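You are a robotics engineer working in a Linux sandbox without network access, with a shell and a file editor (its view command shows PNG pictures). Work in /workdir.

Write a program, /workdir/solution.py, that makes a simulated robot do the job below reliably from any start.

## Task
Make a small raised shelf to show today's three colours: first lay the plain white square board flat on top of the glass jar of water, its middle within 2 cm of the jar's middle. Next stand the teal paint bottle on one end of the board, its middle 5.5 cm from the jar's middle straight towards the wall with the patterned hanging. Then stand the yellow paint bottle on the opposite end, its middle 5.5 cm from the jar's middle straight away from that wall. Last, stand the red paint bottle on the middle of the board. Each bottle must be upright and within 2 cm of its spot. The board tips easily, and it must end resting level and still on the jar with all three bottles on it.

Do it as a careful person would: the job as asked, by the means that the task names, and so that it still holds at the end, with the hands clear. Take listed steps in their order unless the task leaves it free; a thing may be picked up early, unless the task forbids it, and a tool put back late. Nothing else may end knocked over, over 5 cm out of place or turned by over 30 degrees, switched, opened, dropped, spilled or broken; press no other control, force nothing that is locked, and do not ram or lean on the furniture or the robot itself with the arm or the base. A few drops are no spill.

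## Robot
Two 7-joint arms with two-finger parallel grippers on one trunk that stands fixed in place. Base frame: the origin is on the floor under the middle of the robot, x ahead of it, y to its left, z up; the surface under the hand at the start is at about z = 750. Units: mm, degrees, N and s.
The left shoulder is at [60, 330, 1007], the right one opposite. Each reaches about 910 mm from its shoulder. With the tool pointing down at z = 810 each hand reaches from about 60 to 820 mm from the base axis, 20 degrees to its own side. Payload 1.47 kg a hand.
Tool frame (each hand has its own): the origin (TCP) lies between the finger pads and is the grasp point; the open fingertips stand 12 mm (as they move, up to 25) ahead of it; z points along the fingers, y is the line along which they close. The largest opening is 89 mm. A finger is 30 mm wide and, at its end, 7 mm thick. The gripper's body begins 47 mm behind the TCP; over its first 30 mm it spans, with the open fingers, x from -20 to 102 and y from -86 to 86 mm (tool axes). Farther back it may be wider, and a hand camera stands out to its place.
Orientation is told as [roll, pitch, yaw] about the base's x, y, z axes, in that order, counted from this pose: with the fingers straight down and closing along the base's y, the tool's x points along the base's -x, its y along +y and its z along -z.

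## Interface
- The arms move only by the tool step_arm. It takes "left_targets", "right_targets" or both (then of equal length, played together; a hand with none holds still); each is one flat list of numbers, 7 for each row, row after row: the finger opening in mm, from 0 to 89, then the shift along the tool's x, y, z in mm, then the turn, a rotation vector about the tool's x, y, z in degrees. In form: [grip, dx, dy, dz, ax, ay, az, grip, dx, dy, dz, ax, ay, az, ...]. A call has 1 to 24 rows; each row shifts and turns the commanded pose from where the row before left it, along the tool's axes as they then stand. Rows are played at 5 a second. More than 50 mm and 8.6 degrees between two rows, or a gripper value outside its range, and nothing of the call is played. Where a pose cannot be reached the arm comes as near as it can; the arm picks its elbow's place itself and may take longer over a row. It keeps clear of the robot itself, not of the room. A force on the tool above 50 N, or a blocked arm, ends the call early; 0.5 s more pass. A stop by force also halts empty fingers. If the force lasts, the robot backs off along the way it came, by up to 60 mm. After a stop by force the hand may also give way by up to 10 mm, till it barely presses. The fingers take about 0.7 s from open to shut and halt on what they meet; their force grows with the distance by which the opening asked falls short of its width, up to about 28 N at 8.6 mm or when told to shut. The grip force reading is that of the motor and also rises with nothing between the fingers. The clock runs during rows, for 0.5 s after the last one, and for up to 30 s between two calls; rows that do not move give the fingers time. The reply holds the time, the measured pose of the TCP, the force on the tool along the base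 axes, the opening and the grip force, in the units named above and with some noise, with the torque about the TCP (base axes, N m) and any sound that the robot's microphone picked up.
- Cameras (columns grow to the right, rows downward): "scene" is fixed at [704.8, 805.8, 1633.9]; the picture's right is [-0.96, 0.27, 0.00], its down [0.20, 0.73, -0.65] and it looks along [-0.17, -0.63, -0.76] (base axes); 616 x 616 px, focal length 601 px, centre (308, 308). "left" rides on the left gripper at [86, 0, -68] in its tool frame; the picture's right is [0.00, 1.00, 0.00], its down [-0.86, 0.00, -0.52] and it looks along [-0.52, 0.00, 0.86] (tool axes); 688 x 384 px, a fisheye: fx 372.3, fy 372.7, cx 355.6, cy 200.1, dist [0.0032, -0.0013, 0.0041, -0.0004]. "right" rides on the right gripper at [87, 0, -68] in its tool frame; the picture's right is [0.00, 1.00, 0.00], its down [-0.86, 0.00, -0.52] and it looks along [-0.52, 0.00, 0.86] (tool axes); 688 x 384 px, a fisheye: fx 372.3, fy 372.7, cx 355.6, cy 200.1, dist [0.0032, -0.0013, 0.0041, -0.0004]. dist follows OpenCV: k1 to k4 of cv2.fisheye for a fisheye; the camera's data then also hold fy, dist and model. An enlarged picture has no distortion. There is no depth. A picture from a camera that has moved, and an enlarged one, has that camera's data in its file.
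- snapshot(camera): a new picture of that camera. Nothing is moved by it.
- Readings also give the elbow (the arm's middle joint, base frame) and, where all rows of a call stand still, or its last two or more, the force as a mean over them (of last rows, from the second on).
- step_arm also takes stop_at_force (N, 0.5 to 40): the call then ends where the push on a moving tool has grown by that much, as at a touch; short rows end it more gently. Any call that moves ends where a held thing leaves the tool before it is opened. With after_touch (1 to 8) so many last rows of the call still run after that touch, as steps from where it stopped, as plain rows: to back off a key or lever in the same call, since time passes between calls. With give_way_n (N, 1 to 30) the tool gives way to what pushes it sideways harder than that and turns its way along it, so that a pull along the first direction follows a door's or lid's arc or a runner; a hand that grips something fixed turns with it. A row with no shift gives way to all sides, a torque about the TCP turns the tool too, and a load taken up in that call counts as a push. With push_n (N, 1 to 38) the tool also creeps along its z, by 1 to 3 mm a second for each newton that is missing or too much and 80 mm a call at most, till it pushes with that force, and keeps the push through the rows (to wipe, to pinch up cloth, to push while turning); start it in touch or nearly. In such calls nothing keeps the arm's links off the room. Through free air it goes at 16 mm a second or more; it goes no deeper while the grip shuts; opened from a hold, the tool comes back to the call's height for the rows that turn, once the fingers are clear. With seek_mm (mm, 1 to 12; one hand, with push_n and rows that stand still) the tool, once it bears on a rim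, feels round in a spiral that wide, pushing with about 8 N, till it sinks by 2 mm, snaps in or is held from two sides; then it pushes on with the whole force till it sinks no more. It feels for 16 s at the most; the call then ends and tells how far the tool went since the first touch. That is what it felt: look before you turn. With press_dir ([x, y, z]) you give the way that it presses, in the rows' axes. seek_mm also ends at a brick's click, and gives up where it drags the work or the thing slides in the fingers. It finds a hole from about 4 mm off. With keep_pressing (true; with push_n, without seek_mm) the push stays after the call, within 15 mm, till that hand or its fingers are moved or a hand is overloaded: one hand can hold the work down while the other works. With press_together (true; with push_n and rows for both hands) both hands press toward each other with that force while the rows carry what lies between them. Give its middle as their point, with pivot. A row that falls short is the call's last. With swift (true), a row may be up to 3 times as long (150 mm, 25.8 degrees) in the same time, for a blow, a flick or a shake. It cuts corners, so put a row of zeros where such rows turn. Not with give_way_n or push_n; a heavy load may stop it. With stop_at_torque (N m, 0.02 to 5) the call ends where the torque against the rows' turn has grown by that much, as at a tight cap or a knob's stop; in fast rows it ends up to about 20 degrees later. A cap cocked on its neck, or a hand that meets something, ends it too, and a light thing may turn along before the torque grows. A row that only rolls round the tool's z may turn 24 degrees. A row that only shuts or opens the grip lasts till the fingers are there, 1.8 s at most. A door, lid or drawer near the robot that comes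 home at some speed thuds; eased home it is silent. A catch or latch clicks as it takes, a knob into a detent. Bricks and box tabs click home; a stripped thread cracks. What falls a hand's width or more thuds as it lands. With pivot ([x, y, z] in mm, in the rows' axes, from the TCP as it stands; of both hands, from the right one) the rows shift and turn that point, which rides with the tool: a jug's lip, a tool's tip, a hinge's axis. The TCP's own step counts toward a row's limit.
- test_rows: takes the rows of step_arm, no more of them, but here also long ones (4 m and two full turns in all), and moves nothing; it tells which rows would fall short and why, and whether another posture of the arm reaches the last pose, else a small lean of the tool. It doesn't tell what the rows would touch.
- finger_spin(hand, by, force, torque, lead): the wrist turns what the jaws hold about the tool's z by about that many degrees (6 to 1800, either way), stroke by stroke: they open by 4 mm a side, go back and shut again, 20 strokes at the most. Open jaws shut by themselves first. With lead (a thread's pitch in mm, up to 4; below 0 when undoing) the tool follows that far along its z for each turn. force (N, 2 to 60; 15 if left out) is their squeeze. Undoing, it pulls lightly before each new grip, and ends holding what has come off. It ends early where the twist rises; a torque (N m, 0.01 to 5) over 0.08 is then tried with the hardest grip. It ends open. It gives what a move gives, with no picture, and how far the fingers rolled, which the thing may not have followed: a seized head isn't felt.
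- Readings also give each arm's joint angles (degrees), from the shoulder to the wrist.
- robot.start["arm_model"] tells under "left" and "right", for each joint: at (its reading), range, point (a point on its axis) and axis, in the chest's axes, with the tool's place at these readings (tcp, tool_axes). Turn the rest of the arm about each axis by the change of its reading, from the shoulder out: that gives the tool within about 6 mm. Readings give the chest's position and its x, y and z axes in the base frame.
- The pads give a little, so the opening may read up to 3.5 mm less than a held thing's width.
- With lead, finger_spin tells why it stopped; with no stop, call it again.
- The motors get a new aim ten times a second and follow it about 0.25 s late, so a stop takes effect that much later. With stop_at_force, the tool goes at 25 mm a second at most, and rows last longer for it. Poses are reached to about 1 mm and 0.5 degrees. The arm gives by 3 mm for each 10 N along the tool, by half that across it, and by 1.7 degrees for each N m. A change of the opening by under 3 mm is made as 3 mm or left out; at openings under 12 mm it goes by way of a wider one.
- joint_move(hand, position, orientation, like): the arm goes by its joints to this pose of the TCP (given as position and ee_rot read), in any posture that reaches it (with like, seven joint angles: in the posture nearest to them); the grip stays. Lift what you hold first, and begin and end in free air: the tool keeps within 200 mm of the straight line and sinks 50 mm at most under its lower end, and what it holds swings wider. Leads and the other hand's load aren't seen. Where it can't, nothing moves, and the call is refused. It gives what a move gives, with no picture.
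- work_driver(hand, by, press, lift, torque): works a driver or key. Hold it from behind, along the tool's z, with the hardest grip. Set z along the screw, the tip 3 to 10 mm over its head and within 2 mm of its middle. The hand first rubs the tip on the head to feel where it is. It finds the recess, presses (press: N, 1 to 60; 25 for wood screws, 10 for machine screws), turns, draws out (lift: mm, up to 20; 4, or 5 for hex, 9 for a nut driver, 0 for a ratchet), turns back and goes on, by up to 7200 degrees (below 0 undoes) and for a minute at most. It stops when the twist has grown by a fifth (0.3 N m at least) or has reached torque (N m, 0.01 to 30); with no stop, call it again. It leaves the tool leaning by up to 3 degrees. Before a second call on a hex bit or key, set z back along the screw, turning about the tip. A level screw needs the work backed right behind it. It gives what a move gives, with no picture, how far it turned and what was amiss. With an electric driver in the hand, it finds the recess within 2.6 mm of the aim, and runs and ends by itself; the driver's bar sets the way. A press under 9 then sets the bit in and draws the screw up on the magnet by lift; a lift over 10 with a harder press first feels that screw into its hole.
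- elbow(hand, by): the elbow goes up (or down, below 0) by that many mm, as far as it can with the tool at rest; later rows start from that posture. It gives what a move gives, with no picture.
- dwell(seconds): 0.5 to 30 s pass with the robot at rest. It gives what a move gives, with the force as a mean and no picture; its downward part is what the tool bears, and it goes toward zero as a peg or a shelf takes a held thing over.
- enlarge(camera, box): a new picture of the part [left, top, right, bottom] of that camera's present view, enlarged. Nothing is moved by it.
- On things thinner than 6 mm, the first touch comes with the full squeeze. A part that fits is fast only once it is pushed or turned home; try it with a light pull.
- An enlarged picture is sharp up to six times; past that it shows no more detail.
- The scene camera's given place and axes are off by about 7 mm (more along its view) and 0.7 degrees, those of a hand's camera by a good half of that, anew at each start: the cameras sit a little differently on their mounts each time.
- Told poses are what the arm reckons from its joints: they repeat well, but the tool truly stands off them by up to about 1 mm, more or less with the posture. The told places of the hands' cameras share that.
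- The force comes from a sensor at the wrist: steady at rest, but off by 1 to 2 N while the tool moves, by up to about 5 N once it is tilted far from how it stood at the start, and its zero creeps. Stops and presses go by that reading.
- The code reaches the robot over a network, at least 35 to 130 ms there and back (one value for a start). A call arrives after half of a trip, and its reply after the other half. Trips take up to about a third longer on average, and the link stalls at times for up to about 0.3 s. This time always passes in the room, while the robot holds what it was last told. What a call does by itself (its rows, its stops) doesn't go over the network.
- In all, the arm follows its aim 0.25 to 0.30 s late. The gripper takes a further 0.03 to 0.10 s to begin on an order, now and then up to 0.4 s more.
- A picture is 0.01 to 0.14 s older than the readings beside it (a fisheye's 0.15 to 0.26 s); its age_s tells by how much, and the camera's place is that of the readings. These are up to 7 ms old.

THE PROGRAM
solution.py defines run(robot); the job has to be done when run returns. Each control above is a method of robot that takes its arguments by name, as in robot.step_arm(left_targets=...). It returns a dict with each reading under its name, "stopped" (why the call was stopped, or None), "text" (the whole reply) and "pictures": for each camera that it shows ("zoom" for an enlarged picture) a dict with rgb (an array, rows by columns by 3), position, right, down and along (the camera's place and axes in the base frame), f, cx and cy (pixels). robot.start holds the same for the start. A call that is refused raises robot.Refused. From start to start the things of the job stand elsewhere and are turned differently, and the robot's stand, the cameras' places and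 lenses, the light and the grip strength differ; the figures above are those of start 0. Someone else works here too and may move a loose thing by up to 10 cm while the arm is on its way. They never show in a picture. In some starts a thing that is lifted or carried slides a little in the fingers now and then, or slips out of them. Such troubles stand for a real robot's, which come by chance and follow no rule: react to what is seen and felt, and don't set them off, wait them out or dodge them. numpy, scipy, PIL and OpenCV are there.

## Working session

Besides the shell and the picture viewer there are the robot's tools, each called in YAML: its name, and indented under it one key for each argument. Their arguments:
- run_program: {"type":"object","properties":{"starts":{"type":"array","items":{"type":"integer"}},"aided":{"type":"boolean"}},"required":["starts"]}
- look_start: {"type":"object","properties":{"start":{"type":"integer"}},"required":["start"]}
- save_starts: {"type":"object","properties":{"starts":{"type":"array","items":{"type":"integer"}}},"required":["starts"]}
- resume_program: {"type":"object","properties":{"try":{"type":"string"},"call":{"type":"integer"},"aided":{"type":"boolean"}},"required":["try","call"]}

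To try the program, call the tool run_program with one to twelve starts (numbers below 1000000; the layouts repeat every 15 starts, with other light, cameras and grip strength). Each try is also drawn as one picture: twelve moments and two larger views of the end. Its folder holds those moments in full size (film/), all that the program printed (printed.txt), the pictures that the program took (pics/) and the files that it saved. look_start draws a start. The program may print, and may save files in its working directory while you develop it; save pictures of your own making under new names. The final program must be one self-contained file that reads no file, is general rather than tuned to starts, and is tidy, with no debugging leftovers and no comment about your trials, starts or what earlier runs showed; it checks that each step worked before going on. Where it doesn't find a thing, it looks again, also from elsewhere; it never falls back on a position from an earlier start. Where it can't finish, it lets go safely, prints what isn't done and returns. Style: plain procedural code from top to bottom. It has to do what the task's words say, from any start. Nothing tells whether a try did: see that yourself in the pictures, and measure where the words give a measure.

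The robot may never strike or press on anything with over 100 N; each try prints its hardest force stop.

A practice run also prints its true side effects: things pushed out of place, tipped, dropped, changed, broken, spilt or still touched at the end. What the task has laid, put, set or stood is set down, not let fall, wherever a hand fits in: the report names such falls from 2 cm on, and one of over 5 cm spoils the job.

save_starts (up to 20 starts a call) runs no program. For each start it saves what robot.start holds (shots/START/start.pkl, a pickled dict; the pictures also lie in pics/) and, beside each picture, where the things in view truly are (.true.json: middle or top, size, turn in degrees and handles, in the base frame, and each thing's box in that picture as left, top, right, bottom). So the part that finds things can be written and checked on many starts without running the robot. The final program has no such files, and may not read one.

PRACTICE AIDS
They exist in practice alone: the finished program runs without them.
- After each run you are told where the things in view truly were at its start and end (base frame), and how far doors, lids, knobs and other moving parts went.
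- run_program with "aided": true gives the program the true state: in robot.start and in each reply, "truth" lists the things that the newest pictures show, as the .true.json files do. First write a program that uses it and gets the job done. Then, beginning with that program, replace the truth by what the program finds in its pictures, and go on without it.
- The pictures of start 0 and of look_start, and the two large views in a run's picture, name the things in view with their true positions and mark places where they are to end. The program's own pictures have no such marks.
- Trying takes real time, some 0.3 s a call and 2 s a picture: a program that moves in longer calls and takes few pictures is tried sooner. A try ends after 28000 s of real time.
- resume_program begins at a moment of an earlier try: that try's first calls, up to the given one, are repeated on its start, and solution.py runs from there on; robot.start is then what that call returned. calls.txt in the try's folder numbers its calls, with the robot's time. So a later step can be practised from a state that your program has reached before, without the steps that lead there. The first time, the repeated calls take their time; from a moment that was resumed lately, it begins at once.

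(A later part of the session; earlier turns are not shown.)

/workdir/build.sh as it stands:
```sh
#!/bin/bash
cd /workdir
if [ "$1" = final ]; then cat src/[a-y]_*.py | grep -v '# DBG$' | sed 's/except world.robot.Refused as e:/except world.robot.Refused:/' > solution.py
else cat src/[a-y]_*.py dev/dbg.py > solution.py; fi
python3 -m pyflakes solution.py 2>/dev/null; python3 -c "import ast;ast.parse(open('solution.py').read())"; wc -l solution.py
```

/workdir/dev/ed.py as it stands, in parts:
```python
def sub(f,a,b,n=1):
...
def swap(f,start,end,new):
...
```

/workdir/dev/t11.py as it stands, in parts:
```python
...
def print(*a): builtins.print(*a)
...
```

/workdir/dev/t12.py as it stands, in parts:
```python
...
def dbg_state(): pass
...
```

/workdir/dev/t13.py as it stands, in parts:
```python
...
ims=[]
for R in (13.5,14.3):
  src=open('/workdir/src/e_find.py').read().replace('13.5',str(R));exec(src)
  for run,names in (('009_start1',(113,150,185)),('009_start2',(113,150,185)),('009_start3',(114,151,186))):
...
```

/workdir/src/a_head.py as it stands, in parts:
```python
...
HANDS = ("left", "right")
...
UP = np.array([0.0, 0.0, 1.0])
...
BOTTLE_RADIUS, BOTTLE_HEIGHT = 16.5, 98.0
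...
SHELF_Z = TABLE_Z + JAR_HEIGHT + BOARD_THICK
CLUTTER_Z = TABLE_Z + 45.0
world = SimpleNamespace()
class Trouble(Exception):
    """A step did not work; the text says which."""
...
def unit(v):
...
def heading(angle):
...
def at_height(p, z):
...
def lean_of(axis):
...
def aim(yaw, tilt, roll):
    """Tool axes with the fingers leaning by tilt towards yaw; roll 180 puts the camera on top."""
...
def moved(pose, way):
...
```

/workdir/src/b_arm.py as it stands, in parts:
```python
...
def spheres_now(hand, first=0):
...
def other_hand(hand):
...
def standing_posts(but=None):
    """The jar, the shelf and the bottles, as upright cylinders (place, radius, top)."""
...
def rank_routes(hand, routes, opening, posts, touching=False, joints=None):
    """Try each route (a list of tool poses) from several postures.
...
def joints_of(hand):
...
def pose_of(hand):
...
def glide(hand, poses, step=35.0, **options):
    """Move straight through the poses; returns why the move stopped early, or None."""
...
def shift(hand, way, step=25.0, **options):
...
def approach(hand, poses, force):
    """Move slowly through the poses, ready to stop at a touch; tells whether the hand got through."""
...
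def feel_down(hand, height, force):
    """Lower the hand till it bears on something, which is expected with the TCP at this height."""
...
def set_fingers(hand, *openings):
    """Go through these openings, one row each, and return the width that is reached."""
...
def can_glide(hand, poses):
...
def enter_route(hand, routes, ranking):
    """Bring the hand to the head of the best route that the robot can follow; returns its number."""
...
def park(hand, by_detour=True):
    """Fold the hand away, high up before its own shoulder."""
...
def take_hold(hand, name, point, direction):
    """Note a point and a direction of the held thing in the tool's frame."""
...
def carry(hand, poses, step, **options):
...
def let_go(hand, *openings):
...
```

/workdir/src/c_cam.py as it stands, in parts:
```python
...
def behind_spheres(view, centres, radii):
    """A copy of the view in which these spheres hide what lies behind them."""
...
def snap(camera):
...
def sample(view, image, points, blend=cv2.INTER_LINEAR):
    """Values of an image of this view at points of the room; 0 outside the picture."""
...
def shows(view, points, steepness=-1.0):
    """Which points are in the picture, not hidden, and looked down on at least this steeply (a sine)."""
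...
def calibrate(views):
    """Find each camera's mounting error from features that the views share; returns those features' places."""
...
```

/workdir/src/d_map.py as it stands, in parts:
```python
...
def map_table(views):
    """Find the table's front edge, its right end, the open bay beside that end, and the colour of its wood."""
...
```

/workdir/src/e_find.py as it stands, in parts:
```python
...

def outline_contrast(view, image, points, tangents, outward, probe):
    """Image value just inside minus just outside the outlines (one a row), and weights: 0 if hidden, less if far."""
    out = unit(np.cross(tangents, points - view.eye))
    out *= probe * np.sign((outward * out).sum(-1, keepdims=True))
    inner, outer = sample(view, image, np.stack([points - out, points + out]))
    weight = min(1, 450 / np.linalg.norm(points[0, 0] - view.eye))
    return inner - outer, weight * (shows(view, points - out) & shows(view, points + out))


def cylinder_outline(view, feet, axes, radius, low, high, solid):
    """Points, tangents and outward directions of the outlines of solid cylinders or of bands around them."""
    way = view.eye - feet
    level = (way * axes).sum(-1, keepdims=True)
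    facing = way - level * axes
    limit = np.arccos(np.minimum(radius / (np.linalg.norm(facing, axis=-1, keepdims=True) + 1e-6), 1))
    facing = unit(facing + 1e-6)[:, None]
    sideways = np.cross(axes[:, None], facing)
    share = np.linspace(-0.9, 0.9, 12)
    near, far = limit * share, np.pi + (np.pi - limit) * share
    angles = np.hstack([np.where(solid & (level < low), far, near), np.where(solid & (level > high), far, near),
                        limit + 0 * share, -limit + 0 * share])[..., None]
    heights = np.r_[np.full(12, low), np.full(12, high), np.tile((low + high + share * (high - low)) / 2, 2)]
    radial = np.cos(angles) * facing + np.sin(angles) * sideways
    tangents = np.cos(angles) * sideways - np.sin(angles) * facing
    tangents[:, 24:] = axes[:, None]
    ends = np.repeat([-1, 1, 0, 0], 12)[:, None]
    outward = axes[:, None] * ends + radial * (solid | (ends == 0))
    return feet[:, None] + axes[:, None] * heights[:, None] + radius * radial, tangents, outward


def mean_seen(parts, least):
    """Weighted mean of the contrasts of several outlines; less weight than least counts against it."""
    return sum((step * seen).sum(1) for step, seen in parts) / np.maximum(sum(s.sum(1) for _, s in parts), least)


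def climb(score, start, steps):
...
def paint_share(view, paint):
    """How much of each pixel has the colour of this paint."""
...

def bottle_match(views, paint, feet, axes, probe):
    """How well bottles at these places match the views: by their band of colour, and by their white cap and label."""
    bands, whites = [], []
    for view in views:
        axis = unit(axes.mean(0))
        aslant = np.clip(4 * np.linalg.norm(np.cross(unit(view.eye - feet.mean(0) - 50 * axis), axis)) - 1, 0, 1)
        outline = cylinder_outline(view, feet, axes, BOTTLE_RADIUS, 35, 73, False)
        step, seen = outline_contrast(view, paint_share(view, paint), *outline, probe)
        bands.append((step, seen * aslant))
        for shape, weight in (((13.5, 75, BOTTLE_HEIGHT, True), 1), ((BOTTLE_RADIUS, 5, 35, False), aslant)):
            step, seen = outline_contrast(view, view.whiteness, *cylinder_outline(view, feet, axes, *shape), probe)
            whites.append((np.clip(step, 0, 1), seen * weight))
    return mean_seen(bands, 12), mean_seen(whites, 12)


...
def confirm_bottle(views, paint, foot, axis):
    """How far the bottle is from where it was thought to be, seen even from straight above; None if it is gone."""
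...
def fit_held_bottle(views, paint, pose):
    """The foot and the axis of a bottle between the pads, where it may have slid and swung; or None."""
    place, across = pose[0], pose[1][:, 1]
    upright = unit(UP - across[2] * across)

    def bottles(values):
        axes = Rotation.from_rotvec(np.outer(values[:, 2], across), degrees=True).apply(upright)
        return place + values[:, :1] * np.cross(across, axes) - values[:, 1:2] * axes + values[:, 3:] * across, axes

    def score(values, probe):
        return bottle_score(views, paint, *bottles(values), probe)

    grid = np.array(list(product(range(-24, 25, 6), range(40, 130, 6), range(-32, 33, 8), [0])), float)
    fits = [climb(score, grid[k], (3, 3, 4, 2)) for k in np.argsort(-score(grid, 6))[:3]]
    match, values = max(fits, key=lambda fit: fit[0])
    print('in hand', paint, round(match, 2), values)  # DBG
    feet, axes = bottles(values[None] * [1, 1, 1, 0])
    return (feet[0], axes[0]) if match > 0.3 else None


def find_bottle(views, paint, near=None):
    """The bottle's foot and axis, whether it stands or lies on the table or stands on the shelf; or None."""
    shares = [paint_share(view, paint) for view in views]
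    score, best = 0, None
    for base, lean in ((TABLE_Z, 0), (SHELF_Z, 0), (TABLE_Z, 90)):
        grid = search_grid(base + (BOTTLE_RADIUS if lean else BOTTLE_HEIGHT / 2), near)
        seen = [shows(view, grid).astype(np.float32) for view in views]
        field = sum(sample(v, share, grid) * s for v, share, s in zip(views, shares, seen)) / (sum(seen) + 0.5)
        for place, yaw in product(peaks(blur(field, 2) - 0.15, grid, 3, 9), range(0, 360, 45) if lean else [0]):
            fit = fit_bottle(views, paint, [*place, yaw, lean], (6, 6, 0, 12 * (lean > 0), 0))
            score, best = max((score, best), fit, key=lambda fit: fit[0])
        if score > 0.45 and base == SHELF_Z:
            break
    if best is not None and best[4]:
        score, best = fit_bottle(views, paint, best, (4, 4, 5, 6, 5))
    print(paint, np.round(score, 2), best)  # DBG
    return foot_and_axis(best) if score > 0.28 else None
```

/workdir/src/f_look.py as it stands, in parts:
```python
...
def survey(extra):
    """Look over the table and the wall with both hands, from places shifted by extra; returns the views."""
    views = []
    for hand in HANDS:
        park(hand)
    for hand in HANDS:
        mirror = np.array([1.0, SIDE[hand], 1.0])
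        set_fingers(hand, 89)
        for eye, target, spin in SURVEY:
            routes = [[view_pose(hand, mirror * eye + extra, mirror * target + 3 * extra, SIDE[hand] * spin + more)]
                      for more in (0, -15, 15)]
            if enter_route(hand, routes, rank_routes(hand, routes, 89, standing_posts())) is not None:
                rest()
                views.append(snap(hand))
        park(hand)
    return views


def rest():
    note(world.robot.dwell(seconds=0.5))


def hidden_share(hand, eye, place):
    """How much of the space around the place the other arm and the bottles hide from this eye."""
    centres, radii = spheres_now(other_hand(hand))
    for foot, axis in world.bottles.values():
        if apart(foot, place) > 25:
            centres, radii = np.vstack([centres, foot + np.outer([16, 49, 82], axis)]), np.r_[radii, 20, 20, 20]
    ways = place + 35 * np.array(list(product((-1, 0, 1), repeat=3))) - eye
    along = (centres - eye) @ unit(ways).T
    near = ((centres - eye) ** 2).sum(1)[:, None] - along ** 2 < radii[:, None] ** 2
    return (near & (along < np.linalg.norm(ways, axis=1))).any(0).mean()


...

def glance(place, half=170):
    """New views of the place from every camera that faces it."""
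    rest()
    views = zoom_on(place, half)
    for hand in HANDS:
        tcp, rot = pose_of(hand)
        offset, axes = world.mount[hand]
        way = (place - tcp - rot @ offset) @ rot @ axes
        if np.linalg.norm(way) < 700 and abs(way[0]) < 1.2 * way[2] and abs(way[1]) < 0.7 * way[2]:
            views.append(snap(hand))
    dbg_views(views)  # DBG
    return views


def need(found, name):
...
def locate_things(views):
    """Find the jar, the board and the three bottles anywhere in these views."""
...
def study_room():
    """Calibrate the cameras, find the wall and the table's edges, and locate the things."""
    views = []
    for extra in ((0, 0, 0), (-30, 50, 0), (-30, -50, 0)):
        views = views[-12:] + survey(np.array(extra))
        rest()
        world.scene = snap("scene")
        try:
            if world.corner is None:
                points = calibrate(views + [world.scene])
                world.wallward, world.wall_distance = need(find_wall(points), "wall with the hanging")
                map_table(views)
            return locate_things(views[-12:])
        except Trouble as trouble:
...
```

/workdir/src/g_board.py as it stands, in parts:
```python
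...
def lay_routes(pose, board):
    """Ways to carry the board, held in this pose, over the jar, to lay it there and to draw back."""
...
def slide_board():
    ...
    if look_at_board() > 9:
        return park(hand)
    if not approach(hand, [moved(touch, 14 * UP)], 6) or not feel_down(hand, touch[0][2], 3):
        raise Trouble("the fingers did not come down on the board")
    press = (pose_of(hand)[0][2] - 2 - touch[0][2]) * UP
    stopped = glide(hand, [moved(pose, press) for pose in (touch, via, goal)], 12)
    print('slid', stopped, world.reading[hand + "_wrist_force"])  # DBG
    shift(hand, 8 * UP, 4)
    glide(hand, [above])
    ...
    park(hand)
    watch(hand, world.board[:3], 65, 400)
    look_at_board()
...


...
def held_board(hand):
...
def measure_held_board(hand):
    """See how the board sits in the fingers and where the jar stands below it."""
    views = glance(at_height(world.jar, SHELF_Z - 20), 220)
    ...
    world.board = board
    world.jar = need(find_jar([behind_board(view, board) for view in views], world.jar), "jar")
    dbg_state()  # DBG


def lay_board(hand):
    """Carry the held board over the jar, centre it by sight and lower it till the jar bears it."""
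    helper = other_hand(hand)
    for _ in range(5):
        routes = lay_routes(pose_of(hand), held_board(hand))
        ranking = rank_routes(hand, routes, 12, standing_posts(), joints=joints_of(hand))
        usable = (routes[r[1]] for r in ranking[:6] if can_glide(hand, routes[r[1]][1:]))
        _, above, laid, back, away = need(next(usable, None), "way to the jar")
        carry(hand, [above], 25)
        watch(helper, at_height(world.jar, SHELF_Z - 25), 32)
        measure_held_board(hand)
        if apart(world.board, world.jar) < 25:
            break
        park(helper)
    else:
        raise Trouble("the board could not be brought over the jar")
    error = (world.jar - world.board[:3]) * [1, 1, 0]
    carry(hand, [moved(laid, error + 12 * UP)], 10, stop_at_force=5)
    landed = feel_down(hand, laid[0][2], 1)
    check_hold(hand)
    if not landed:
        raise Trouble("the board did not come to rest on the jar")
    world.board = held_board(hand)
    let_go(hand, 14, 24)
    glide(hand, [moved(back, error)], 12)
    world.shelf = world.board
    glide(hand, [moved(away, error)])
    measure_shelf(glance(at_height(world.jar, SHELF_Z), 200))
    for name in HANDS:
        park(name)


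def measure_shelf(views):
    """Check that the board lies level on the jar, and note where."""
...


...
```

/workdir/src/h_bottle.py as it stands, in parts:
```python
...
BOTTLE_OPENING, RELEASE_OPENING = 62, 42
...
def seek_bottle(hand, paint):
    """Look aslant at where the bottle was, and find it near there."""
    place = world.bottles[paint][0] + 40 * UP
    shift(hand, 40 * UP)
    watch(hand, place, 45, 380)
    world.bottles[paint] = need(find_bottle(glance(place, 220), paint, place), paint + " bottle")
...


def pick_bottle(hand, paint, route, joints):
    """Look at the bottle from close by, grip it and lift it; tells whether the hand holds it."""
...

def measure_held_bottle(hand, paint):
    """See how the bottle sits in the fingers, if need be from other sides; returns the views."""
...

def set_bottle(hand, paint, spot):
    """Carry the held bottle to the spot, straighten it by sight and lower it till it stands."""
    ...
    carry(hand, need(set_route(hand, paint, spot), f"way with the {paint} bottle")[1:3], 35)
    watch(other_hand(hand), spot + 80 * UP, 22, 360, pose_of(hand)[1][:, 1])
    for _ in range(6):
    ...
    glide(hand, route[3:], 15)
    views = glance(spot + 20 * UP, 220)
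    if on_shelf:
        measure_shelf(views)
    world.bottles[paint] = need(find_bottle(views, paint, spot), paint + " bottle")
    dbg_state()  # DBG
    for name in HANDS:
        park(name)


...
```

View /workdir/dev/o.png

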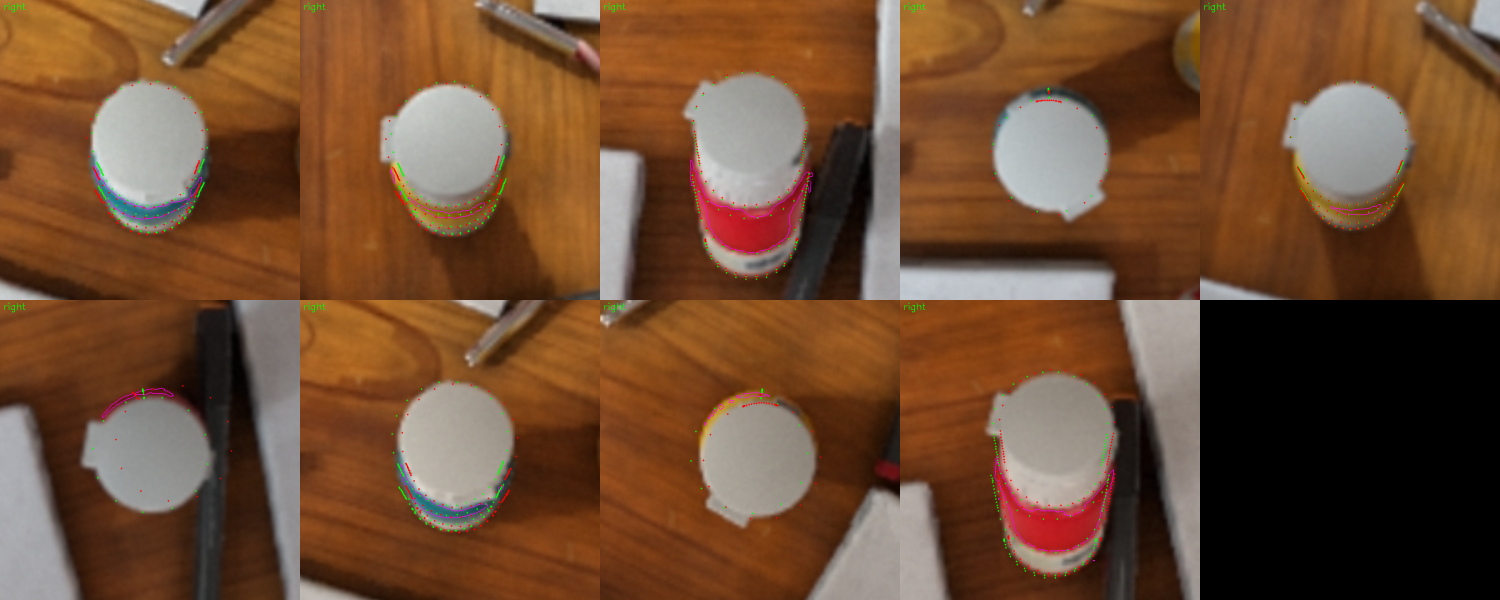

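```bash
cd /workdir && python3 - <<'EOF'
exec(open('/workdir/dev/ed.py').read())
swap('e_find.py','def outline_contrast','def mean_seen','''def outline_contrast(view, image, points, tangents, outward, probe):
    """Image value just inside minus just outside the outlines (one a row), and a weight for each point.

    The weight is 0 for a hidden point, and less for a far one or where the outline is seen end on.
    """
    across = np.cross(tangents, unit(points - view.eye))
    out = unit(across) * probe * np.sign((outward * across).sum(-1, keepdims=True))
    inner, outer = sample(view, image, np.stack([points - out, points + out]))
    weight = np.minimum(1, 2 * np.linalg.norm(across, axis=-1)) * min(1, 450 / np.linalg.norm(points[0, 0] - view.eye))
    return inner - outer, weight * (shows(view, points - out) & shows(view, points + out))


def cylinder_outline(view, feet, axes, radius, low, high, solid):
    """Points, tangents and outward directions of the outlines of solid cylinders or of bands around them."""
    way = view.eye - feet
    level = (way * axes).sum(-1, keepdims=True)
    facing = way - level * axes
    limit = np.arccos(np.minimum(radius / (np.linalg.norm(facing, axis=-1, keepdims=True) + 1e-6), 1))
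    facing = unit(facing + 1e-6)[:, None]
    sideways = np.cross(axes[:, None], facing)
    share = np.tile(np.linspace(-0.9, 0.9, 12), 2)
    far_side = np.repeat(np.hstack([level < low, level > high]) & solid, 12, axis=1)
    spans = np.where(far_side, np.pi - limit, limit)
    angles = np.hstack([np.pi * far_side + spans * share, limit * np.repeat([1, -1], 12)])[..., None]
    heights = np.r_[np.repeat([low, high], 12), (low + high + share * (high - low)) / 2]
    radial = np.cos(angles) * facing + np.sin(angles) * sideways
    tangents = np.cos(angles) * sideways - np.sin(angles) * facing
    tangents[:, :24] *= spans[..., None]
    tangents[:, 24:] = axes[:, None]
    ends = np.repeat([-1, 1, 0, 0], 12)[:, None]
    outward = axes[:, None] * ends + radial * (solid | (ends == 0))
    return feet[:, None] + axes[:, None] * heights[:, None] + radius * radial, tangents, outward


''')
sub('e_find.py','(13.5, 75,','(14, 75,')
sub('e_find.py','''def bottle_match(views''','''def bottle_spheres(but):
    """Centres and radii of spheres that cover the bottles which stand or lie about, except this one."""
    centres = [foot + height * axis for paint, (foot, axis) in world.bottles.items() if paint != but
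               for height in range(13, 90, 18)]
    return np.reshape(centres, (-1, 3)), np.full(len(centres), BOTTLE_RADIUS + 4)


def bottle_match(views''')
sub('e_find.py','''    place, across = pose[0], pose[1][:, 1]
''','''    views = [behind_spheres(view, *bottle_spheres(paint)) for view in views]
    place, across = pose[0], pose[1][:, 1]
''')
sub('e_find.py','''    shares = [paint_share(view, paint) for view in views]
''','''    views = [behind_spheres(view, *bottle_spheres(paint)) for view in views]
    shares = [paint_share(view, paint) for view in views]
''')
swap('f_look.py','def hidden_share','def glance','''def hidden_share(hand, eye, place, paint):
    """How much of a bottle's room around the place the other arm and the other bottles hide from this eye."""
    centres, radii = map(np.concatenate, zip(spheres_now(other_hand(hand)), bottle_spheres(paint)))
    ways = place + np.array(list(product((-15, 15), (-15, 15), (-40, -15, 15, 40)))) - eye
    along = (centres - eye) @ unit(ways).T
    near = ((centres - eye) ** 2).sum(1)[:, None] - along ** 2 < radii[:, None] ** 2
    return (near & (along < np.linalg.norm(ways, axis=1))).any(0).mean()


def watch(hand, place, slope, along=UP, paint=None):
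    """Bring the hand's camera to where it looks down on the place at this slope, at best along the given line."""
    offset, axes = world.mount[hand]
    routes, costs = [], []
    for yaw, spin in product(range(0, 360, 20), (0, 90, 180, 270)):
        camera = aim(yaw, 90 - slope, spin)
        eye, rot = place - (330 + slope) * camera[:, 2], camera @ axes.T
        routes.append([(eye - rot @ offset, rot)])
        costs.append(6 * hidden_share(hand, eye, place, paint) - 1.5 * abs(heading(yaw) @ along))
    posts = [(foot, radius + 40, top + 30) for foot, radius, top in standing_posts()]
    enter_route(hand, routes, sorted(rank_routes(hand, routes, 89, posts), key=lambda r: r[0] + costs[r[1]]))
    set_fingers(hand, 89)


''')
sub('g_board.py','watch(hand, world.board[:3], 65, 400)','watch(hand, world.board[:3], 65)')
sub('h_bottle.py','watch(hand, place, 45, 380)','watch(hand, place, 45, paint=paint)')
sub('h_bottle.py','watch(other_hand(hand), spot + 80 * UP, 22, 360, pose_of(hand)[1][:, 1])','watch(other_hand(hand), spot + 65 * UP, 22, pose_of(hand)[1][:, 1])')
sub('f_look.py','''                views.append(snap(hand))
        park(hand)
''','''                views.append(snap(hand))
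        if world.jar is not None:
            watch(hand, at_height(world.jar, SHELF_Z), 25, world.leftward)
            rest()
            views.append(snap(hand))
        park(hand)
''')
sub('f_look.py','''        views = views[-12:] + survey(np.array(extra))
''','''        earlier, views = views, survey(np.array(extra))
''')
sub('f_look.py','''                points = calibrate(views + [world.scene])
''','''                points = calibrate(earlier + views + [world.scene])
''')
sub('f_look.py','''                map_table(views)
            return locate_things(views[-12:])''','''                map_table(earlier + views)
            return locate_things(views)''')
swap('h_bottle.py','def pick_bottle','def measure_held_bottle','''def reach_bottle(hand, paint, route):
    """Follow the route to the bottle, correcting it by sight, and grip; tells whether the fingers hold it."""
    foot, axis = world.bottles[paint]
    for pose in route[1:3]:
        rest()
        error = confirm_bottle([snap(hand)], paint, foot, axis)
        if error is None:
            return False
        world.bottles[paint] = foot + error, axis
        dbg_state()  # DBG
        if not approach(hand, [moved(pose, error)], 4):
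            return False
    return 22 < set_fingers(hand, 50, 40, 0, 0, 0) < 35


def pick_bottle(hand, paint, route, joints):
    """Grip the bottle and lift it, or find it anew; tells whether the hand holds it."""
    set_fingers(hand, BOTTLE_OPENING)
    need(enter_route(hand, [route], [(0, 0, joints, None)]), f"way to the {paint} bottle")
    if not reach_bottle(hand, paint, route):
        print('miss', world.reading[hand + "_width"])  # DBG
        set_fingers(hand, 45, BOTTLE_OPENING)
        if np.linalg.norm(pose_of(hand)[0] - route[2][0]) < 45:
            shift(hand, route[1][0] - route[2][0], 15)
        glide(hand, [moved(route[0], 40 * UP)], 15)
        seek_bottle(hand, paint)
        return False
    print('grip', world.reading[hand + "_width"], round(route[2][0][2] - 750), round(lean_of(-route[2][1][:, 2])), world.reading["clock"])  # DBG
    take_hold(hand, paint + " bottle", *world.bottles.pop(paint))
    carry(hand, [moved(pose_of(hand), route[3][0] - route[2][0])], 25)
    return True


''')
sub('h_bottle.py','''    shift(hand, 40 * UP)
    watch''','''    watch''')
sub('h_bottle.py','''    views = glance(spot + 20 * UP, 220)
    if on_shelf:
        measure_shelf(views)
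    world.bottles[paint] = need(find_bottle(views, paint, spot), paint + " bottle")
    dbg_state()  # DBG
    for name in HANDS:
        park(name)
''','''    park(hand)
    if on_shelf:
        inspect_shelf(other_hand(hand))
    else:
        seek_bottle(other_hand(hand), paint)
    park(other_hand(hand))
''')
sub('h_bottle.py','''def set_bottle(''','''def inspect_shelf(hand):
    """Look across the row, and note where the board and the bottles on it are."""
    middle = at_height(world.jar, SHELF_Z + 30)
    watch(hand, middle, 25, 3 * world.leftward)
    views = glance(middle, 220)
    measure_shelf(views)
    for paint, (foot, _) in world.bottles.items():
        if foot[2] > CLUTTER_Z:
            world.bottles[paint] = need(find_bottle(views, paint, foot), paint + " bottle")
    dbg_state()  # DBG


def set_bottle(''')
swap('g_board.py','def lay_board','def measure_shelf','''def lay_board(hand):
    """Carry the held board over the jar, centre it by sight and lower it till the jar bears it."""
    helper = other_hand(hand)
    for _ in range(5):
        routes = lay_routes(pose_of(hand), held_board(hand))
        ranking = rank_routes(hand, routes, 12, standing_posts(), joints=joints_of(hand))
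        usable = (routes[r[1]] for r in ranking[:6] if can_glide(hand, routes[r[1]][1:]))
        _, above, laid, back, away = need(next(usable, None), "way to the jar")
        carry(hand, [above], 25)
        watch(helper, at_height(world.jar, SHELF_Z - 25), 30)
        error = measure_held_board(hand)
        if np.linalg.norm(error) < 25:
            carry(hand, [moved(laid, error + 12 * UP)], 10, stop_at_force=5)
            landed = feel_down(hand, laid[0][2], 1)
            if np.linalg.norm(measure_held_board(hand)) < 7 and landed:
                break
            carry(hand, [moved(above, error)], 10)
        park(helper)
    else:
        raise Trouble("the board could not be brought to rest on the middle of the jar")
    let_go(hand, 14, 24)
    glide(hand, [moved(back, error)], 12)
    world.shelf = world.board
    glide(hand, [moved(away, error)])
    measure_shelf(glance(at_height(world.jar, SHELF_Z), 200))
    for name in HANDS:
        park(name)


''')
sub('g_board.py','''    """See how the board sits in the fingers and where the jar stands below it."""''','''    """See how the board sits in the fingers; returns the level way from its middle to the jar's."""''')
sub('g_board.py','''world.jar), "jar")
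    dbg_state()  # DBG


def lay''','''world.jar), "jar")
    dbg_state()  # DBG
    return (world.jar - board[:3]) * [1, 1, 0]


def lay''')
EOF
sed -i 's/for R in (13.5,14.3)/for R in (14.01,)/' dev/t13.py; python3 dev/t13.py; cat dev/t10.py dev/t11.py
```

```text
14.01 009_start1 teal [(0.92, array([-0.4,  1. ])), (0.92, array([-0.4,  1. ])), (0.92, array([-0.4,  1. ]))]
14.01 009_start1 yellow [(0.98, array([-1.4,  0.6])), (0.98, array([-1.4,  0.6])), (0.98, array([-1.4,  0.6]))]
14.01 009_start1 red [(1.5, array([ 0.4, -0.4])), (1.5, array([ 0.4, -0.4])), (1.5, array([ 0.4, -0.4]))]
14.01 009_start2 teal [(0.99, array([0.4, 0.6])), (0.99, array([0.4, 0.6])), (0.99, array([0.4, 0.6]))]
14.01 009_start2 yellow [(0.97, array([-0.2,  0.2])), (0.97, array([-0.2,  0.2])), (0.97, array([-0.2,  0.2]))]
14.01 009_start2 red [(0.95, array([-0.4,  0.2])), (0.95, array([-0.4,  0.2])), (0.95, array([-0.4,  0.2]))]
14.01 009_start3 teal [(0.9, array([-1.4, -1.6])), (0.9, array([-1.4, -1.6])), (0.9, array([-1.4, -1.6]))]
14.01 009_start3 yellow [(1.0, array([-1. , -0.4])), (1.0, array([-1. , -0.4])), (1.0, array([-1. , -0.4]))]
14.01 009_start3 red [(1.53, array([-1. , -1.4])), (1.53, array([-1. , -1.4])), (1.53, array([-1. , -1.4]))]
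exec(open('/workdir/dev/off.py').read())
np.set_printoptions(precision=1,suppress=True,linewidth=200)
import builtins
L=[]
def print(*a): L.append(a)
_fb=fit_bottle
F=[]
def fit_bottle(*a):
    r=_fb(*a);F.append(r);return r
for run in RUNS[int(sys.argv[1])::2]:
    views,T=setup(run);t=time.time();s=run[-8:]
    for c in PAINTS:
        F.clear();f=find_bottle(views[1:],c);tr=at_height(T[c+' paint bottle']['centre'],750)
        other=max([r[0] for r in F if apart(r[1],tr)>25 or abs(r[1][2]-799)>10]+[0])
        s+=f" {c[0]} {L[-1][1]}/{other:.2f} {(f[0]-tr)[:2]}" if f is not None else f' no{c} {max(r[0] for r in F):.2f}'
    builtins.print(s,round(time.time()-t))
exec(open('/workdir/dev/ov.py').read())
def print(*a): builtins.print(*a)
ims=[]
for run,n,p in (('008_start8',8,'teal'),('008_start8',11,'yellow'),('008_start8',15,'red'),('008_start0',6,'teal'),('008_start0',9,'yellow'),('008_start0',13,'red')):
    vs,T=getv(run,n);f=true_bottle(T,p)
    confirm_bottle(vs[1:],p,f+[3,-3,0],UP);confirm_bottle(vs[1:],p,f+[40,-40,0],UP);confirm_bottle(vs[1:],p,f+[-20,50,0],UP)
for run,n,p in [('008_start1',7,'teal')]+[('008_start8',n,p) for n,p in((9,'teal'),(12,'yellow'),(13,'yellow'),(16,'red'),(17,'red'))]+[('008_start0',n,p) for n,p in((7,'teal'),(10,'yellow'),(11,'yellow'),(14,'red'),(15,'red'))]:
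    vs,T=getv(run,n);t=time.time()
    r=fit_held_bottle(vs,p,pose_of('right'))
    if r is not None:
        builtins.print('    ',run,n,r[0]+43*r[1]-T[p]['centre'],round(lean_of(r[1]),1),T[p]['tilt'],round(time.time()-t,1))
        if n in (7,13,16,17): ims+=[crop(v,r[0]+49*r[1],[(r,(0,255,0))],paint=p) for v in vs]
mont(ims,6,320)
```

```bash
cd /workdir && sed -i 's/3 \* world.leftward/world.leftward/' src/h_bottle.py && export OMP_NUM_THREADS=1; (python3 dev/t10.py 0 > /tmp/a0 &  python3 dev/t10.py 1 > /tmp/a1; wait); cat /tmp/a0 /tmp/a1; python3 dev/t11.py | grep -v confirm
```

```text
_start0/ t 0.44/0.15 [-0.5 -1.2] y 0.58/0.14 [-0.4 -0.1] r 0.74/0.13 [-1.1 -0.5] 13
start17/ t 0.49/0.09 [ 2.6 -1.9] y 0.64/0.14 [ 3. -1.] r 0.77/0.08 [ 2.6 -0.5] 6
start19/ t 0.49/0.05 [ 0.4 -1.6] y 0.58/0.11 [ 1.1 -1.1] r 0.71/0.10 [ 0.6 -0.6] 5
start21/ t 0.44/0.17 [ 4.4 -3.2] y 0.54/0.09 [ 4. -3.] r 0.64/0.13 [ 4.1 -1.6] 13
start23/ t 0.78/0.06 [ 1.  -2.6] y 0.35/0.13 [ 0.  -4.5] r 0.65/0.13 [ 1.6 -2. ] 8
start25/ t 0.7/0.04 [ 1.9 -0.5] y 0.46/0.08 [ 0.9 -1.5] r 0.65/0.11 [ 0.4 -1.1] 5
start27/ t 0.36/0.12 [ 2.1 -4.1] y 0.38/0.13 [ 1.  -2.9] r 0.46/0.08 [ 1.5 -1.5] 13
start16/ t 0.58/0.13 [ 2.4 -0.1] y 0.56/0.09 [ 1.6 -0.4] r 0.7/0.08 [2.4 0.7] 6
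start18/ t 0.52/0.07 [ 0.  -2.2] y 0.54/0.08 [-0.9 -1.6] r 0.7/0.08 [-0.4 -0.5] 6
start20/ t 0.72/0.05 [ 1.6 -0.1] y 0.44/0.14 [ 1.5 -1.2] r 0.67/0.13 [0.4 0.5] 8
start22/ t 0.56/0.11 [1.1 0. ] y 0.66/0.14 [0.4 0.5] r 0.79/0.09 [1. 1.] 5
start24/ t 0.77/0.06 [ 1.  -1.1] y 0.48/0.06 [ 0.  -2.1] r 0.73/0.16 [ 0.1 -1. ] 5
start26/ t 0.53/0.08 [ 3.6 -1. ] y 0.58/0.14 [ 2.5 -1.4] r 0.75/0.06 [3. 0.] 5
start14/ t 0.67/0.09 [ 2.  -1.5] y 0.51/0.07 [-1.2 -2.1] r 0.6/0.14 [ 2.6 -1.5] 5
in hand teal 0.85 [ -8.7 119.2   1.8  -0.9]
     008_start1 7 [2.4 1.8 2. ] 1.8 1 1.5
in hand teal 0.81 [ 1.5 66.5  2.4  2.2]
     008_start8 9 [ 1.9 -1.5 -0.7] 2.4 1 1.6
in hand yellow 0.53 [ 2.4 83.2  3.8  1.1]
     008_start8 12 [ 0.1 -0.5  0.1] 3.8 2 2.1
in hand yellow 0.64 [-4.2 85.8  3.   4.8]
     008_start8 13 [ 1.7 -3.2 -2. ] 3.4 7 2.0
in hand red 0.55 [16.8 91.  -3.  -2. ]
     008_start8 16 [-2.  -3.7  1.1] 3.0 6 1.8
in hand red 0.65 [15.9 89.8 -4.4 -3.5]
     008_start8 17 [-1.8 -3.2  2.6] 4.4 6 1.5
in hand teal 0.85 [ 2.2 82.1  3.2  0.2]
     008_start0 7 [-0.8 -0.1 -0.7] 3.2 2 2.1
in hand yellow 0.93 [-0.3 80.5 -1.   0.8]
     008_start0 10 [-1.1 -1.3  0.1] 1.0 3 2.1
in hand yellow 0.82 [ 0.1 81.5  0.2  1.3]
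     008_start0 11 [-0.8 -0.8 -0.7] 2.4 5 2.1
in hand red 0.97 [ 0.8 99.1 -0.2  0.3]
     008_start0 14 [-2.1 -2.7 -2. ] 0.2 0 1.6
in hand red 0.82 [ 0.9 99.2 -1.8  0.8]
     008_start0 15 [-2.2 -3.3 -1.3] 3.0 2 2.0
```

```bash
cd /workdir && sed -i 's/if score > 0.28 else None/if score > 0.25 else None/' src/e_find.py && ./build.sh
```

```text
1704 solution.py
```

run_program:
  starts: [4,5,6,7,9,10]
  aided: true

```text
start 4: the program ran to its end; ended at 1451 s after 885 calls; force stops 0; side effects: none; picture: runs/010_start4/film.png
truly, at the start (base frame, mm): practice canvas board middle [706.0, 172.0, 752.0], turned -16.0 degrees; rinse jar middle [744.0, -32.0, 796.0], turned -135.0 degrees; teal paint bottle middle [749.0, -365.0, 793.0], turned 143.0 degrees; yellow paint bottle middle [727.0, -432.0, 793.0], turned -178.0 degrees; red paint bottle middle [653.0, -359.0, 793.0], turned 111.0 degrees; red paint flip lid middle [653.0, -359.0, 845.0], turned to -0.0 degrees (shut 0.0, open 150.0); red paint bottle cap middle [653.0, -359.0, 832.0], turned 111.0 degrees; orange-tipped pen middle [620.0, -349.0, 755.0], turned 119.0 degrees; rose window painting middle [556.0, -459.0, 758.0], turned -138.0 degrees; butterfly painting middle [696.0, -205.0, 758.0], turned -135.0 degrees; orange-tipped pen cap middle [648.0, -397.0, 755.0], turned 119.0 degrees; teal paint flip lid middle [748.0, -365.0, 845.0], turned to -0.0 degrees (shut 0.0, open 150.0); teal paint bottle cap middle [749.0, -365.0, 832.0], turned 143.0 degrees; yellow paint flip lid middle [727.0, -432.0, 845.0], turned to -0.0 degrees (shut 0.0, open 150.0); yellow paint bottle cap middle [727.0, -432.0, 832.0], turned -178.0 degrees
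truly, at the end (base frame, mm): practice canvas board middle [620.0, 271.0, 752.0], turned -17.0 degrees; rinse jar middle [744.0, -32.0, 796.0], turned -135.0 degrees; teal paint bottle middle [749.0, -365.0, 793.0], turned 143.0 degrees; yellow paint bottle middle [727.0, -432.0, 793.0], turned -178.0 degrees; red paint bottle middle [653.0, -359.0, 793.0], turned 111.0 degrees; rubber stamp middle [403.0, -728.0, 913.0], turned -125.0 degrees; rose window painting middle [556.0, -459.0, 758.0], turned -138.0 degrees; red paint flip lid middle [653.0, -359.0, 845.0], turned to -0.0 degrees (shut 0.0, open 150.0); red paint bottle cap middle [653.0, -359.0, 832.0], turned 111.0 degrees; mount-board title card middle [301.0, -795.0, 881.0], turned -139.0 degrees; orange-tipped pen middle [620.0, -349.0, 755.0], turned 119.0 degrees; yellow paint flip lid middle [727.0, -432.0, 845.0], turned to -0.0 degrees (shut 0.0, open 150.0); orange-tipped pen cap middle [648.0, -397.0, 755.0], turned 119.0 degrees
truly, parts that move: red paint flip lid turns from 0 (shut) to 150 (open) degrees: -0 at the start, -0 to -0 on the way, -0 at the end; teal paint flip lid turns from 0 (shut) to 150 (open) degrees: -0 at the start, -0 to -0 on the way, -0 at the end; yellow paint flip lid turns from 0 (shut) to 150 (open) degrees: -0 at the start, -0 to -0 on the way, -0 at the end; tool drawer slides from 0 (shut) to 300 (open) mm: 0 at the start, 0 to 0 on the way, 0 at the end; wheel head turns from 0 (shut) to 360 (open) degrees: -0 at the start, -0 to -0 on the way, -0 at the end
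Trying again: the jar was not found.
Trying again: the jar was not found.
Trying again: the jar was not found.
Trying again: the jar was not found.
Trying again: the jar was not found.
Trying again: the jar was not found.
Trying again: the jar was not found.
Trying again: the jar was not found.
Trying again: the jar was not found.
Trying again: the jar was not found.
Trying again: the jar was not found.
Trying again: the jar was not found.
Trying again: the jar was not found.
Trying again: the jar was not found.
Trying again: the jar was not found.
Not done: board, teal, yellow, red.

start 5: the program ran to its end; ended at 357 s after 193 calls; force stops 0; side effects: none; picture: runs/010_start5/film.png
truly, at the start (base frame, mm): practice canvas board middle [428.0, 342.0, 752.0], turned 38.0 degrees; rinse jar middle [600.0, 83.0, 796.0], turned -90.0 degrees; teal paint bottle middle [837.0, -329.0, 793.0], turned -172.0 degrees; yellow paint bottle middle [869.0, -392.0, 793.0], turned -133.0 degrees; red paint bottle middle [765.0, -393.0, 793.0], turned 156.0 degrees; butterfly painting middle [687.0, -253.0, 758.0], turned -90.0 degrees; wheel head middle [635.0, 320.0, 789.0], turned to -0.0 degrees (shut 0.0, open 360.0)
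truly, at the end (base frame, mm): practice canvas board middle [600.0, 82.0, 844.0], turned 18.0 degrees; rinse jar middle [600.0, 83.0, 796.0], turned -90.0 degrees; teal paint bottle middle [651.0, 83.0, 889.0], turned -142.0 degrees; yellow paint bottle middle [545.0, 83.0, 889.0], turned -133.0 degrees; red paint bottle middle [595.0, 84.0, 889.0], turned -174.0 degrees; half-done ring painting middle [430.0, 510.0, 752.0], turned -90.0 degrees; yellow paint flip lid middle [544.0, 83.0, 942.0], turned to -0.0 degrees (shut 0.0, open 150.0); yellow paint bottle cap middle [545.0, 83.0, 929.0], turned -133.0 degrees; wheel head middle [635.0, 320.0, 789.0], turned to -0.0 degrees (shut 0.0, open 360.0); red paint flip lid middle [595.0, 84.0, 942.0], turned to -0.0 degrees (shut 0.0, open 150.0); red paint bottle cap middle [595.0, 84.0, 929.0], turned -174.0 degrees
truly, parts that move: wheel head turns from 0 (shut) to 360 (open) degrees: -0 at the start, -0 to -0 on the way, -0 at the end; gesso pump slides from 0 (shut) to 13 (open) mm: -0 at the start, -0 to -0 on the way, -0 at the end; red paint flip lid turns from 0 (shut) to 150 (open) degrees: -0 at the start, -0 to -0 on the way, -0 at the end; teal paint flip lid turns from 0 (shut) to 150 (open) degrees: -0 at the start, -0 to -0 on the way, -0 at the end; yellow paint flip lid turns from 0 (shut) to 150 (open) degrees: -0 at the start, -0 to 0.1 on the way, -0 at the end
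The shelf stands.

start 6: the program ran to its end; ended at 589 s after 379 calls; force stops 0; side effects: none; picture: runs/010_start6/film.png
truly, at the start (base frame, mm): practice canvas board middle [716.0, 267.0, 752.0], turned 44.0 degrees; rinse jar middle [709.0, 7.0, 796.0], turned -135.0 degrees; teal paint bottle middle [784.0, -400.0, 793.0], turned 143.0 degrees; yellow paint bottle middle [762.0, -467.0, 793.0], turned -178.0 degrees; red paint bottle middle [688.0, -394.0, 793.0], turned 111.0 degrees; red paint flip lid middle [688.0, -394.0, 845.0], turned to -0.0 degrees (shut 0.0, open 150.0); red paint bottle cap middle [688.0, -394.0, 832.0], turned 111.0 degrees; orange-tipped pen middle [655.0, -384.0, 755.0], turned 119.0 degrees
truly, at the end (base frame, mm): practice canvas board middle [700.0, 4.0, 844.0], turned 1.0 degrees; rinse jar middle [709.0, 7.0, 796.0], turned -135.0 degrees; teal paint bottle middle [745.0, -30.0, 889.0], turned -171.0 degrees; yellow paint bottle middle [670.0, 45.0, 889.0], turned 122.0 degrees; red paint bottle middle [708.0, 11.0, 889.0], turned 140.0 degrees; rubber stamp middle [439.0, -764.0, 913.0], turned -125.0 degrees; rose window painting middle [591.0, -495.0, 758.0], turned -138.0 degrees
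truly, parts that move: red paint flip lid turns from 0 (shut) to 150 (open) degrees: -0 at the start, -0 to -0 on the way, 0 at the end; teal paint flip lid turns from 0 (shut) to 150 (open) degrees: -0 at the start, -0 to -0 on the way, -0 at the end; yellow paint flip lid turns from 0 (shut) to 150 (open) degrees: -0 at the start, -0 to -0 on the way, -0 at the end; tool drawer slides from 0 (shut) to 300 (open) mm: 0 at the start, 0 to 0 on the way, 0 at the end; wheel head turns from 0 (shut) to 360 (open) degrees: -0 at the start, -0 to -0 on the way, -0 at the end
Trying again: there is no clear way to slide the board to an edge.
Trying again: the board does not lie level on the jar.
Looking again: the jar was not found.
Looking again: the board was not found.
Looking again: the board was not found.
Giving up: the things could not be found from anywhere.
Not done: board.

start 7: the program ran to its end; ended at 592 s after 325 calls; force stops 0; side effects: none; picture: runs/010_start7/film.png
truly, at the start (base frame, mm): practice canvas board middle [882.0, 342.0, 752.0], turned 66.0 degrees; rinse jar middle [527.0, 165.0, 796.0], turned -135.0 degrees; teal paint bottle middle [784.0, -330.0, 793.0], turned 143.0 degrees; yellow paint bottle middle [762.0, -397.0, 793.0], turned -178.0 degrees; red paint bottle middle [688.0, -324.0, 793.0], turned 111.0 degrees; red paint flip lid middle [688.0, -323.0, 845.0], turned to -0.0 degrees (shut 0.0, open 150.0); red paint bottle cap middle [688.0, -324.0, 832.0], turned 111.0 degrees
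truly, at the end (base frame, mm): practice canvas board middle [526.0, 164.0, 844.0], turned 30.0 degrees; rinse jar middle [527.0, 165.0, 796.0], turned -135.0 degrees; teal paint bottle middle [563.0, 127.0, 889.0], turned -82.0 degrees; yellow paint bottle middle [490.0, 206.0, 889.0], turned 156.0 degrees; red paint bottle middle [524.0, 169.0, 889.0], turned -116.0 degrees; yellow paint flip lid middle [490.0, 207.0, 942.0], turned to -0.0 degrees (shut 0.0, open 150.0); yellow paint bottle cap middle [490.0, 206.0, 929.0], turned 156.0 degrees; red paint flip lid middle [524.0, 170.0, 942.0], turned to -0.0 degrees (shut 0.0, open 150.0); rubber stamp middle [439.0, -693.0, 913.0], turned -125.0 degrees; red paint bottle cap middle [524.0, 169.0, 929.0], turned -116.0 degrees; teal paint flip lid middle [563.0, 127.0, 942.0], turned to -0.0 degrees (shut 0.0, open 150.0); teal paint bottle cap middle [563.0, 127.0, 929.0], turned -82.0 degrees; mount-board title card middle [336.0, -760.0, 881.0], turned -139.0 degrees; rose window painting middle [591.0, -424.0, 758.0], turned -138.0 degrees
truly, parts that move: red paint flip lid turns from 0 (shut) to 150 (open) degrees: -0 at the start, -0 to -0 on the way, -0 at the end; teal paint flip lid turns from 0 (shut) to 150 (open) degrees: -0 at the start, -0 to -0 on the way, -0 at the end; yellow paint flip lid turns from 0 (shut) to 150 (open) degrees: -0 at the start, -0 to -0 on the way, -0 at the end; tool drawer slides from 0 (shut) to 300 (open) mm: 0 at the start, 0 to 0 on the way, 0 at the end; wheel head turns from 0 (shut) to 360 (open) degrees: -0 at the start, -0 to -0 on the way, -0 at the end
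Trying again: the jar was not found.
Trying again: the red bottle slipped out of the fingers.
The shelf stands.

start 9: the program ran to its end; ended at 1352 s after 752 calls; force stops 0; side effects: paint teal tipped; picture: runs/010_start9/film.png
truly, at the start (base frame, mm): practice canvas board middle [449.0, 244.0, 752.0], turned 147.0 degrees; rinse jar middle [312.0, -159.0, 796.0], turned -90.0 degrees; teal paint bottle middle [837.0, -329.0, 793.0], turned -172.0 degrees; yellow paint bottle middle [869.0, -392.0, 793.0], turned -133.0 degrees; red paint bottle middle [765.0, -393.0, 793.0], turned 156.0 degrees; red paint flip lid middle [765.0, -392.0, 845.0], turned to -0.0 degrees (shut 0.0, open 150.0); red paint bottle cap middle [765.0, -393.0, 832.0], turned 156.0 degrees; butterfly painting middle [687.0, -253.0, 758.0], turned -90.0 degrees; orange-tipped pen middle [735.0, -409.0, 755.0], turned 164.0 degrees; teal paint flip lid middle [837.0, -329.0, 845.0], turned to -0.0 degrees (shut 0.0, open 150.0); teal paint bottle cap middle [837.0, -329.0, 832.0], turned -172.0 degrees; orange-tipped pen cap middle [789.0, -423.0, 755.0], turned 164.0 degrees; rose window painting middle [768.0, -532.0, 758.0], turned -93.0 degrees; yellow paint flip lid middle [869.0, -392.0, 845.0], turned to -0.0 degrees (shut 0.0, open 150.0); yellow paint bottle cap middle [869.0, -392.0, 832.0], turned -133.0 degrees; blue-tipped pen cap middle [820.0, -247.0, 755.0], turned 105.0 degrees
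truly, at the end (base frame, mm): practice canvas board middle [311.0, -163.0, 844.0], turned -139.0 degrees; rinse jar middle [312.0, -159.0, 796.0], turned -90.0 degrees; teal paint bottle middle [897.0, -294.0, 768.0], turned 96.0 degrees; yellow paint bottle middle [869.0, -392.0, 793.0], turned -133.0 degrees; red paint bottle middle [765.0, -393.0, 793.0], turned 156.0 degrees; wheel head middle [635.0, 320.0, 789.0], turned to -0.0 degrees (shut 0.0, open 360.0)
truly, parts that move: red paint flip lid turns from 0 (shut) to 150 (open) degrees: -0 at the start, -0 to -0 on the way, -0 at the end; teal paint flip lid turns from 0 (shut) to 150 (open) degrees: -0 at the start, -0 to -0 on the way, 0 at the end; yellow paint flip lid turns from 0 (shut) to 150 (open) degrees: -0 at the start, -0 to -0 on the way, -0 at the end; wheel head turns from 0 (shut) to 360 (open) degrees: -0 at the start, -0 to -0 on the way, -0 at the end; gesso pump slides from 0 (shut) to 13 (open) mm: -0 at the start, -0 to -0 on the way, -0 at the end
Trying again: the teal bottle slipped out of the fingers.
Trying again: no hand can move the teal bottle.
Trying again: no hand can move the teal bottle.
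Trying again: no hand can move the teal bottle.
Trying again: no hand can move the teal bottle.
Trying again: no hand can move the teal bottle.
Trying again: no hand can move the teal bottle.
Trying again: no hand can move the teal bottle.
Trying again: no hand can move the teal bottle.
Trying again: no hand can move the teal bottle.
Trying again: no hand can move the teal bottle.
Trying again: no hand can move the teal bottle.
Trying again: no hand can move the teal bottle.
Trying again: no hand can move the teal bottle.
Not done: teal, yellow, red.

start 10: the program ran to its end; ended at 360 s after 192 calls; force stops 0; side effects: none; picture: runs/010_start10/film.png
truly, at the start (base frame, mm): practice canvas board middle [317.0, 215.0, 752.0], turned -178.0 degrees; rinse jar middle [599.0, 120.0, 796.0], turned -90.0 degrees; teal paint bottle middle [837.0, -229.0, 793.0], turned -172.0 degrees; yellow paint bottle middle [869.0, -292.0, 793.0], turned -133.0 degrees; red paint bottle middle [765.0, -293.0, 793.0], turned 156.0 degrees; butterfly painting middle [687.0, -153.0, 758.0], turned -90.0 degrees; red paint flip lid middle [765.0, -292.0, 845.0], turned to -0.0 degrees (shut 0.0, open 150.0); wheel head middle [635.0, 420.0, 789.0], turned to -0.0 degrees (shut 0.0, open 360.0); red paint bottle cap middle [765.0, -293.0, 832.0], turned 156.0 degrees; banding wheel middle [635.0, 420.0, 765.0], turned -90.0 degrees
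truly, at the end (base frame, mm): practice canvas board middle [599.0, 120.0, 844.0], turned 164.0 degrees; rinse jar middle [599.0, 120.0, 796.0], turned -90.0 degrees; teal paint bottle middle [650.0, 120.0, 889.0], turned -142.0 degrees; yellow paint bottle middle [546.0, 121.0, 889.0], turned -103.0 degrees; red paint bottle middle [595.0, 120.0, 889.0], turned -159.0 degrees; yellow paint flip lid middle [545.0, 121.0, 942.0], turned to -0.0 degrees (shut 0.0, open 150.0); yellow paint bottle cap middle [546.0, 121.0, 929.0], turned -103.0 degrees; half-done ring painting middle [430.0, 610.0, 752.0], turned -90.0 degrees; wheel head middle [635.0, 420.0, 789.0], turned to -0.0 degrees (shut 0.0, open 360.0); red paint flip lid middle [595.0, 120.0, 942.0], turned to -0.0 degrees (shut 0.0, open 150.0); red paint bottle cap middle [595.0, 120.0, 929.0], turned -159.0 degrees; banding wheel middle [635.0, 420.0, 765.0], turned -90.0 degrees; teal paint flip lid middle [650.0, 119.0, 942.0], turned to -0.0 degrees (shut 0.0, open 150.0)
truly, parts that move: red paint flip lid turns from 0 (shut) to 150 (open) degrees: -0 at the start, -0 to -0 on the way, -0 at the end; wheel head turns from 0 (shut) to 360 (open) degrees: -0 at the start, -0 to -0 on the way, -0 at the end; teal paint flip lid turns from 0 (shut) to 150 (open) degrees: -0 at the start, -0 to -0 on the way, -0 at the end; yellow paint flip lid turns from 0 (shut) to 150 (open) degrees: -0 at the start, -0 to -0 on the way, -0 at the end
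The shelf stands.
```

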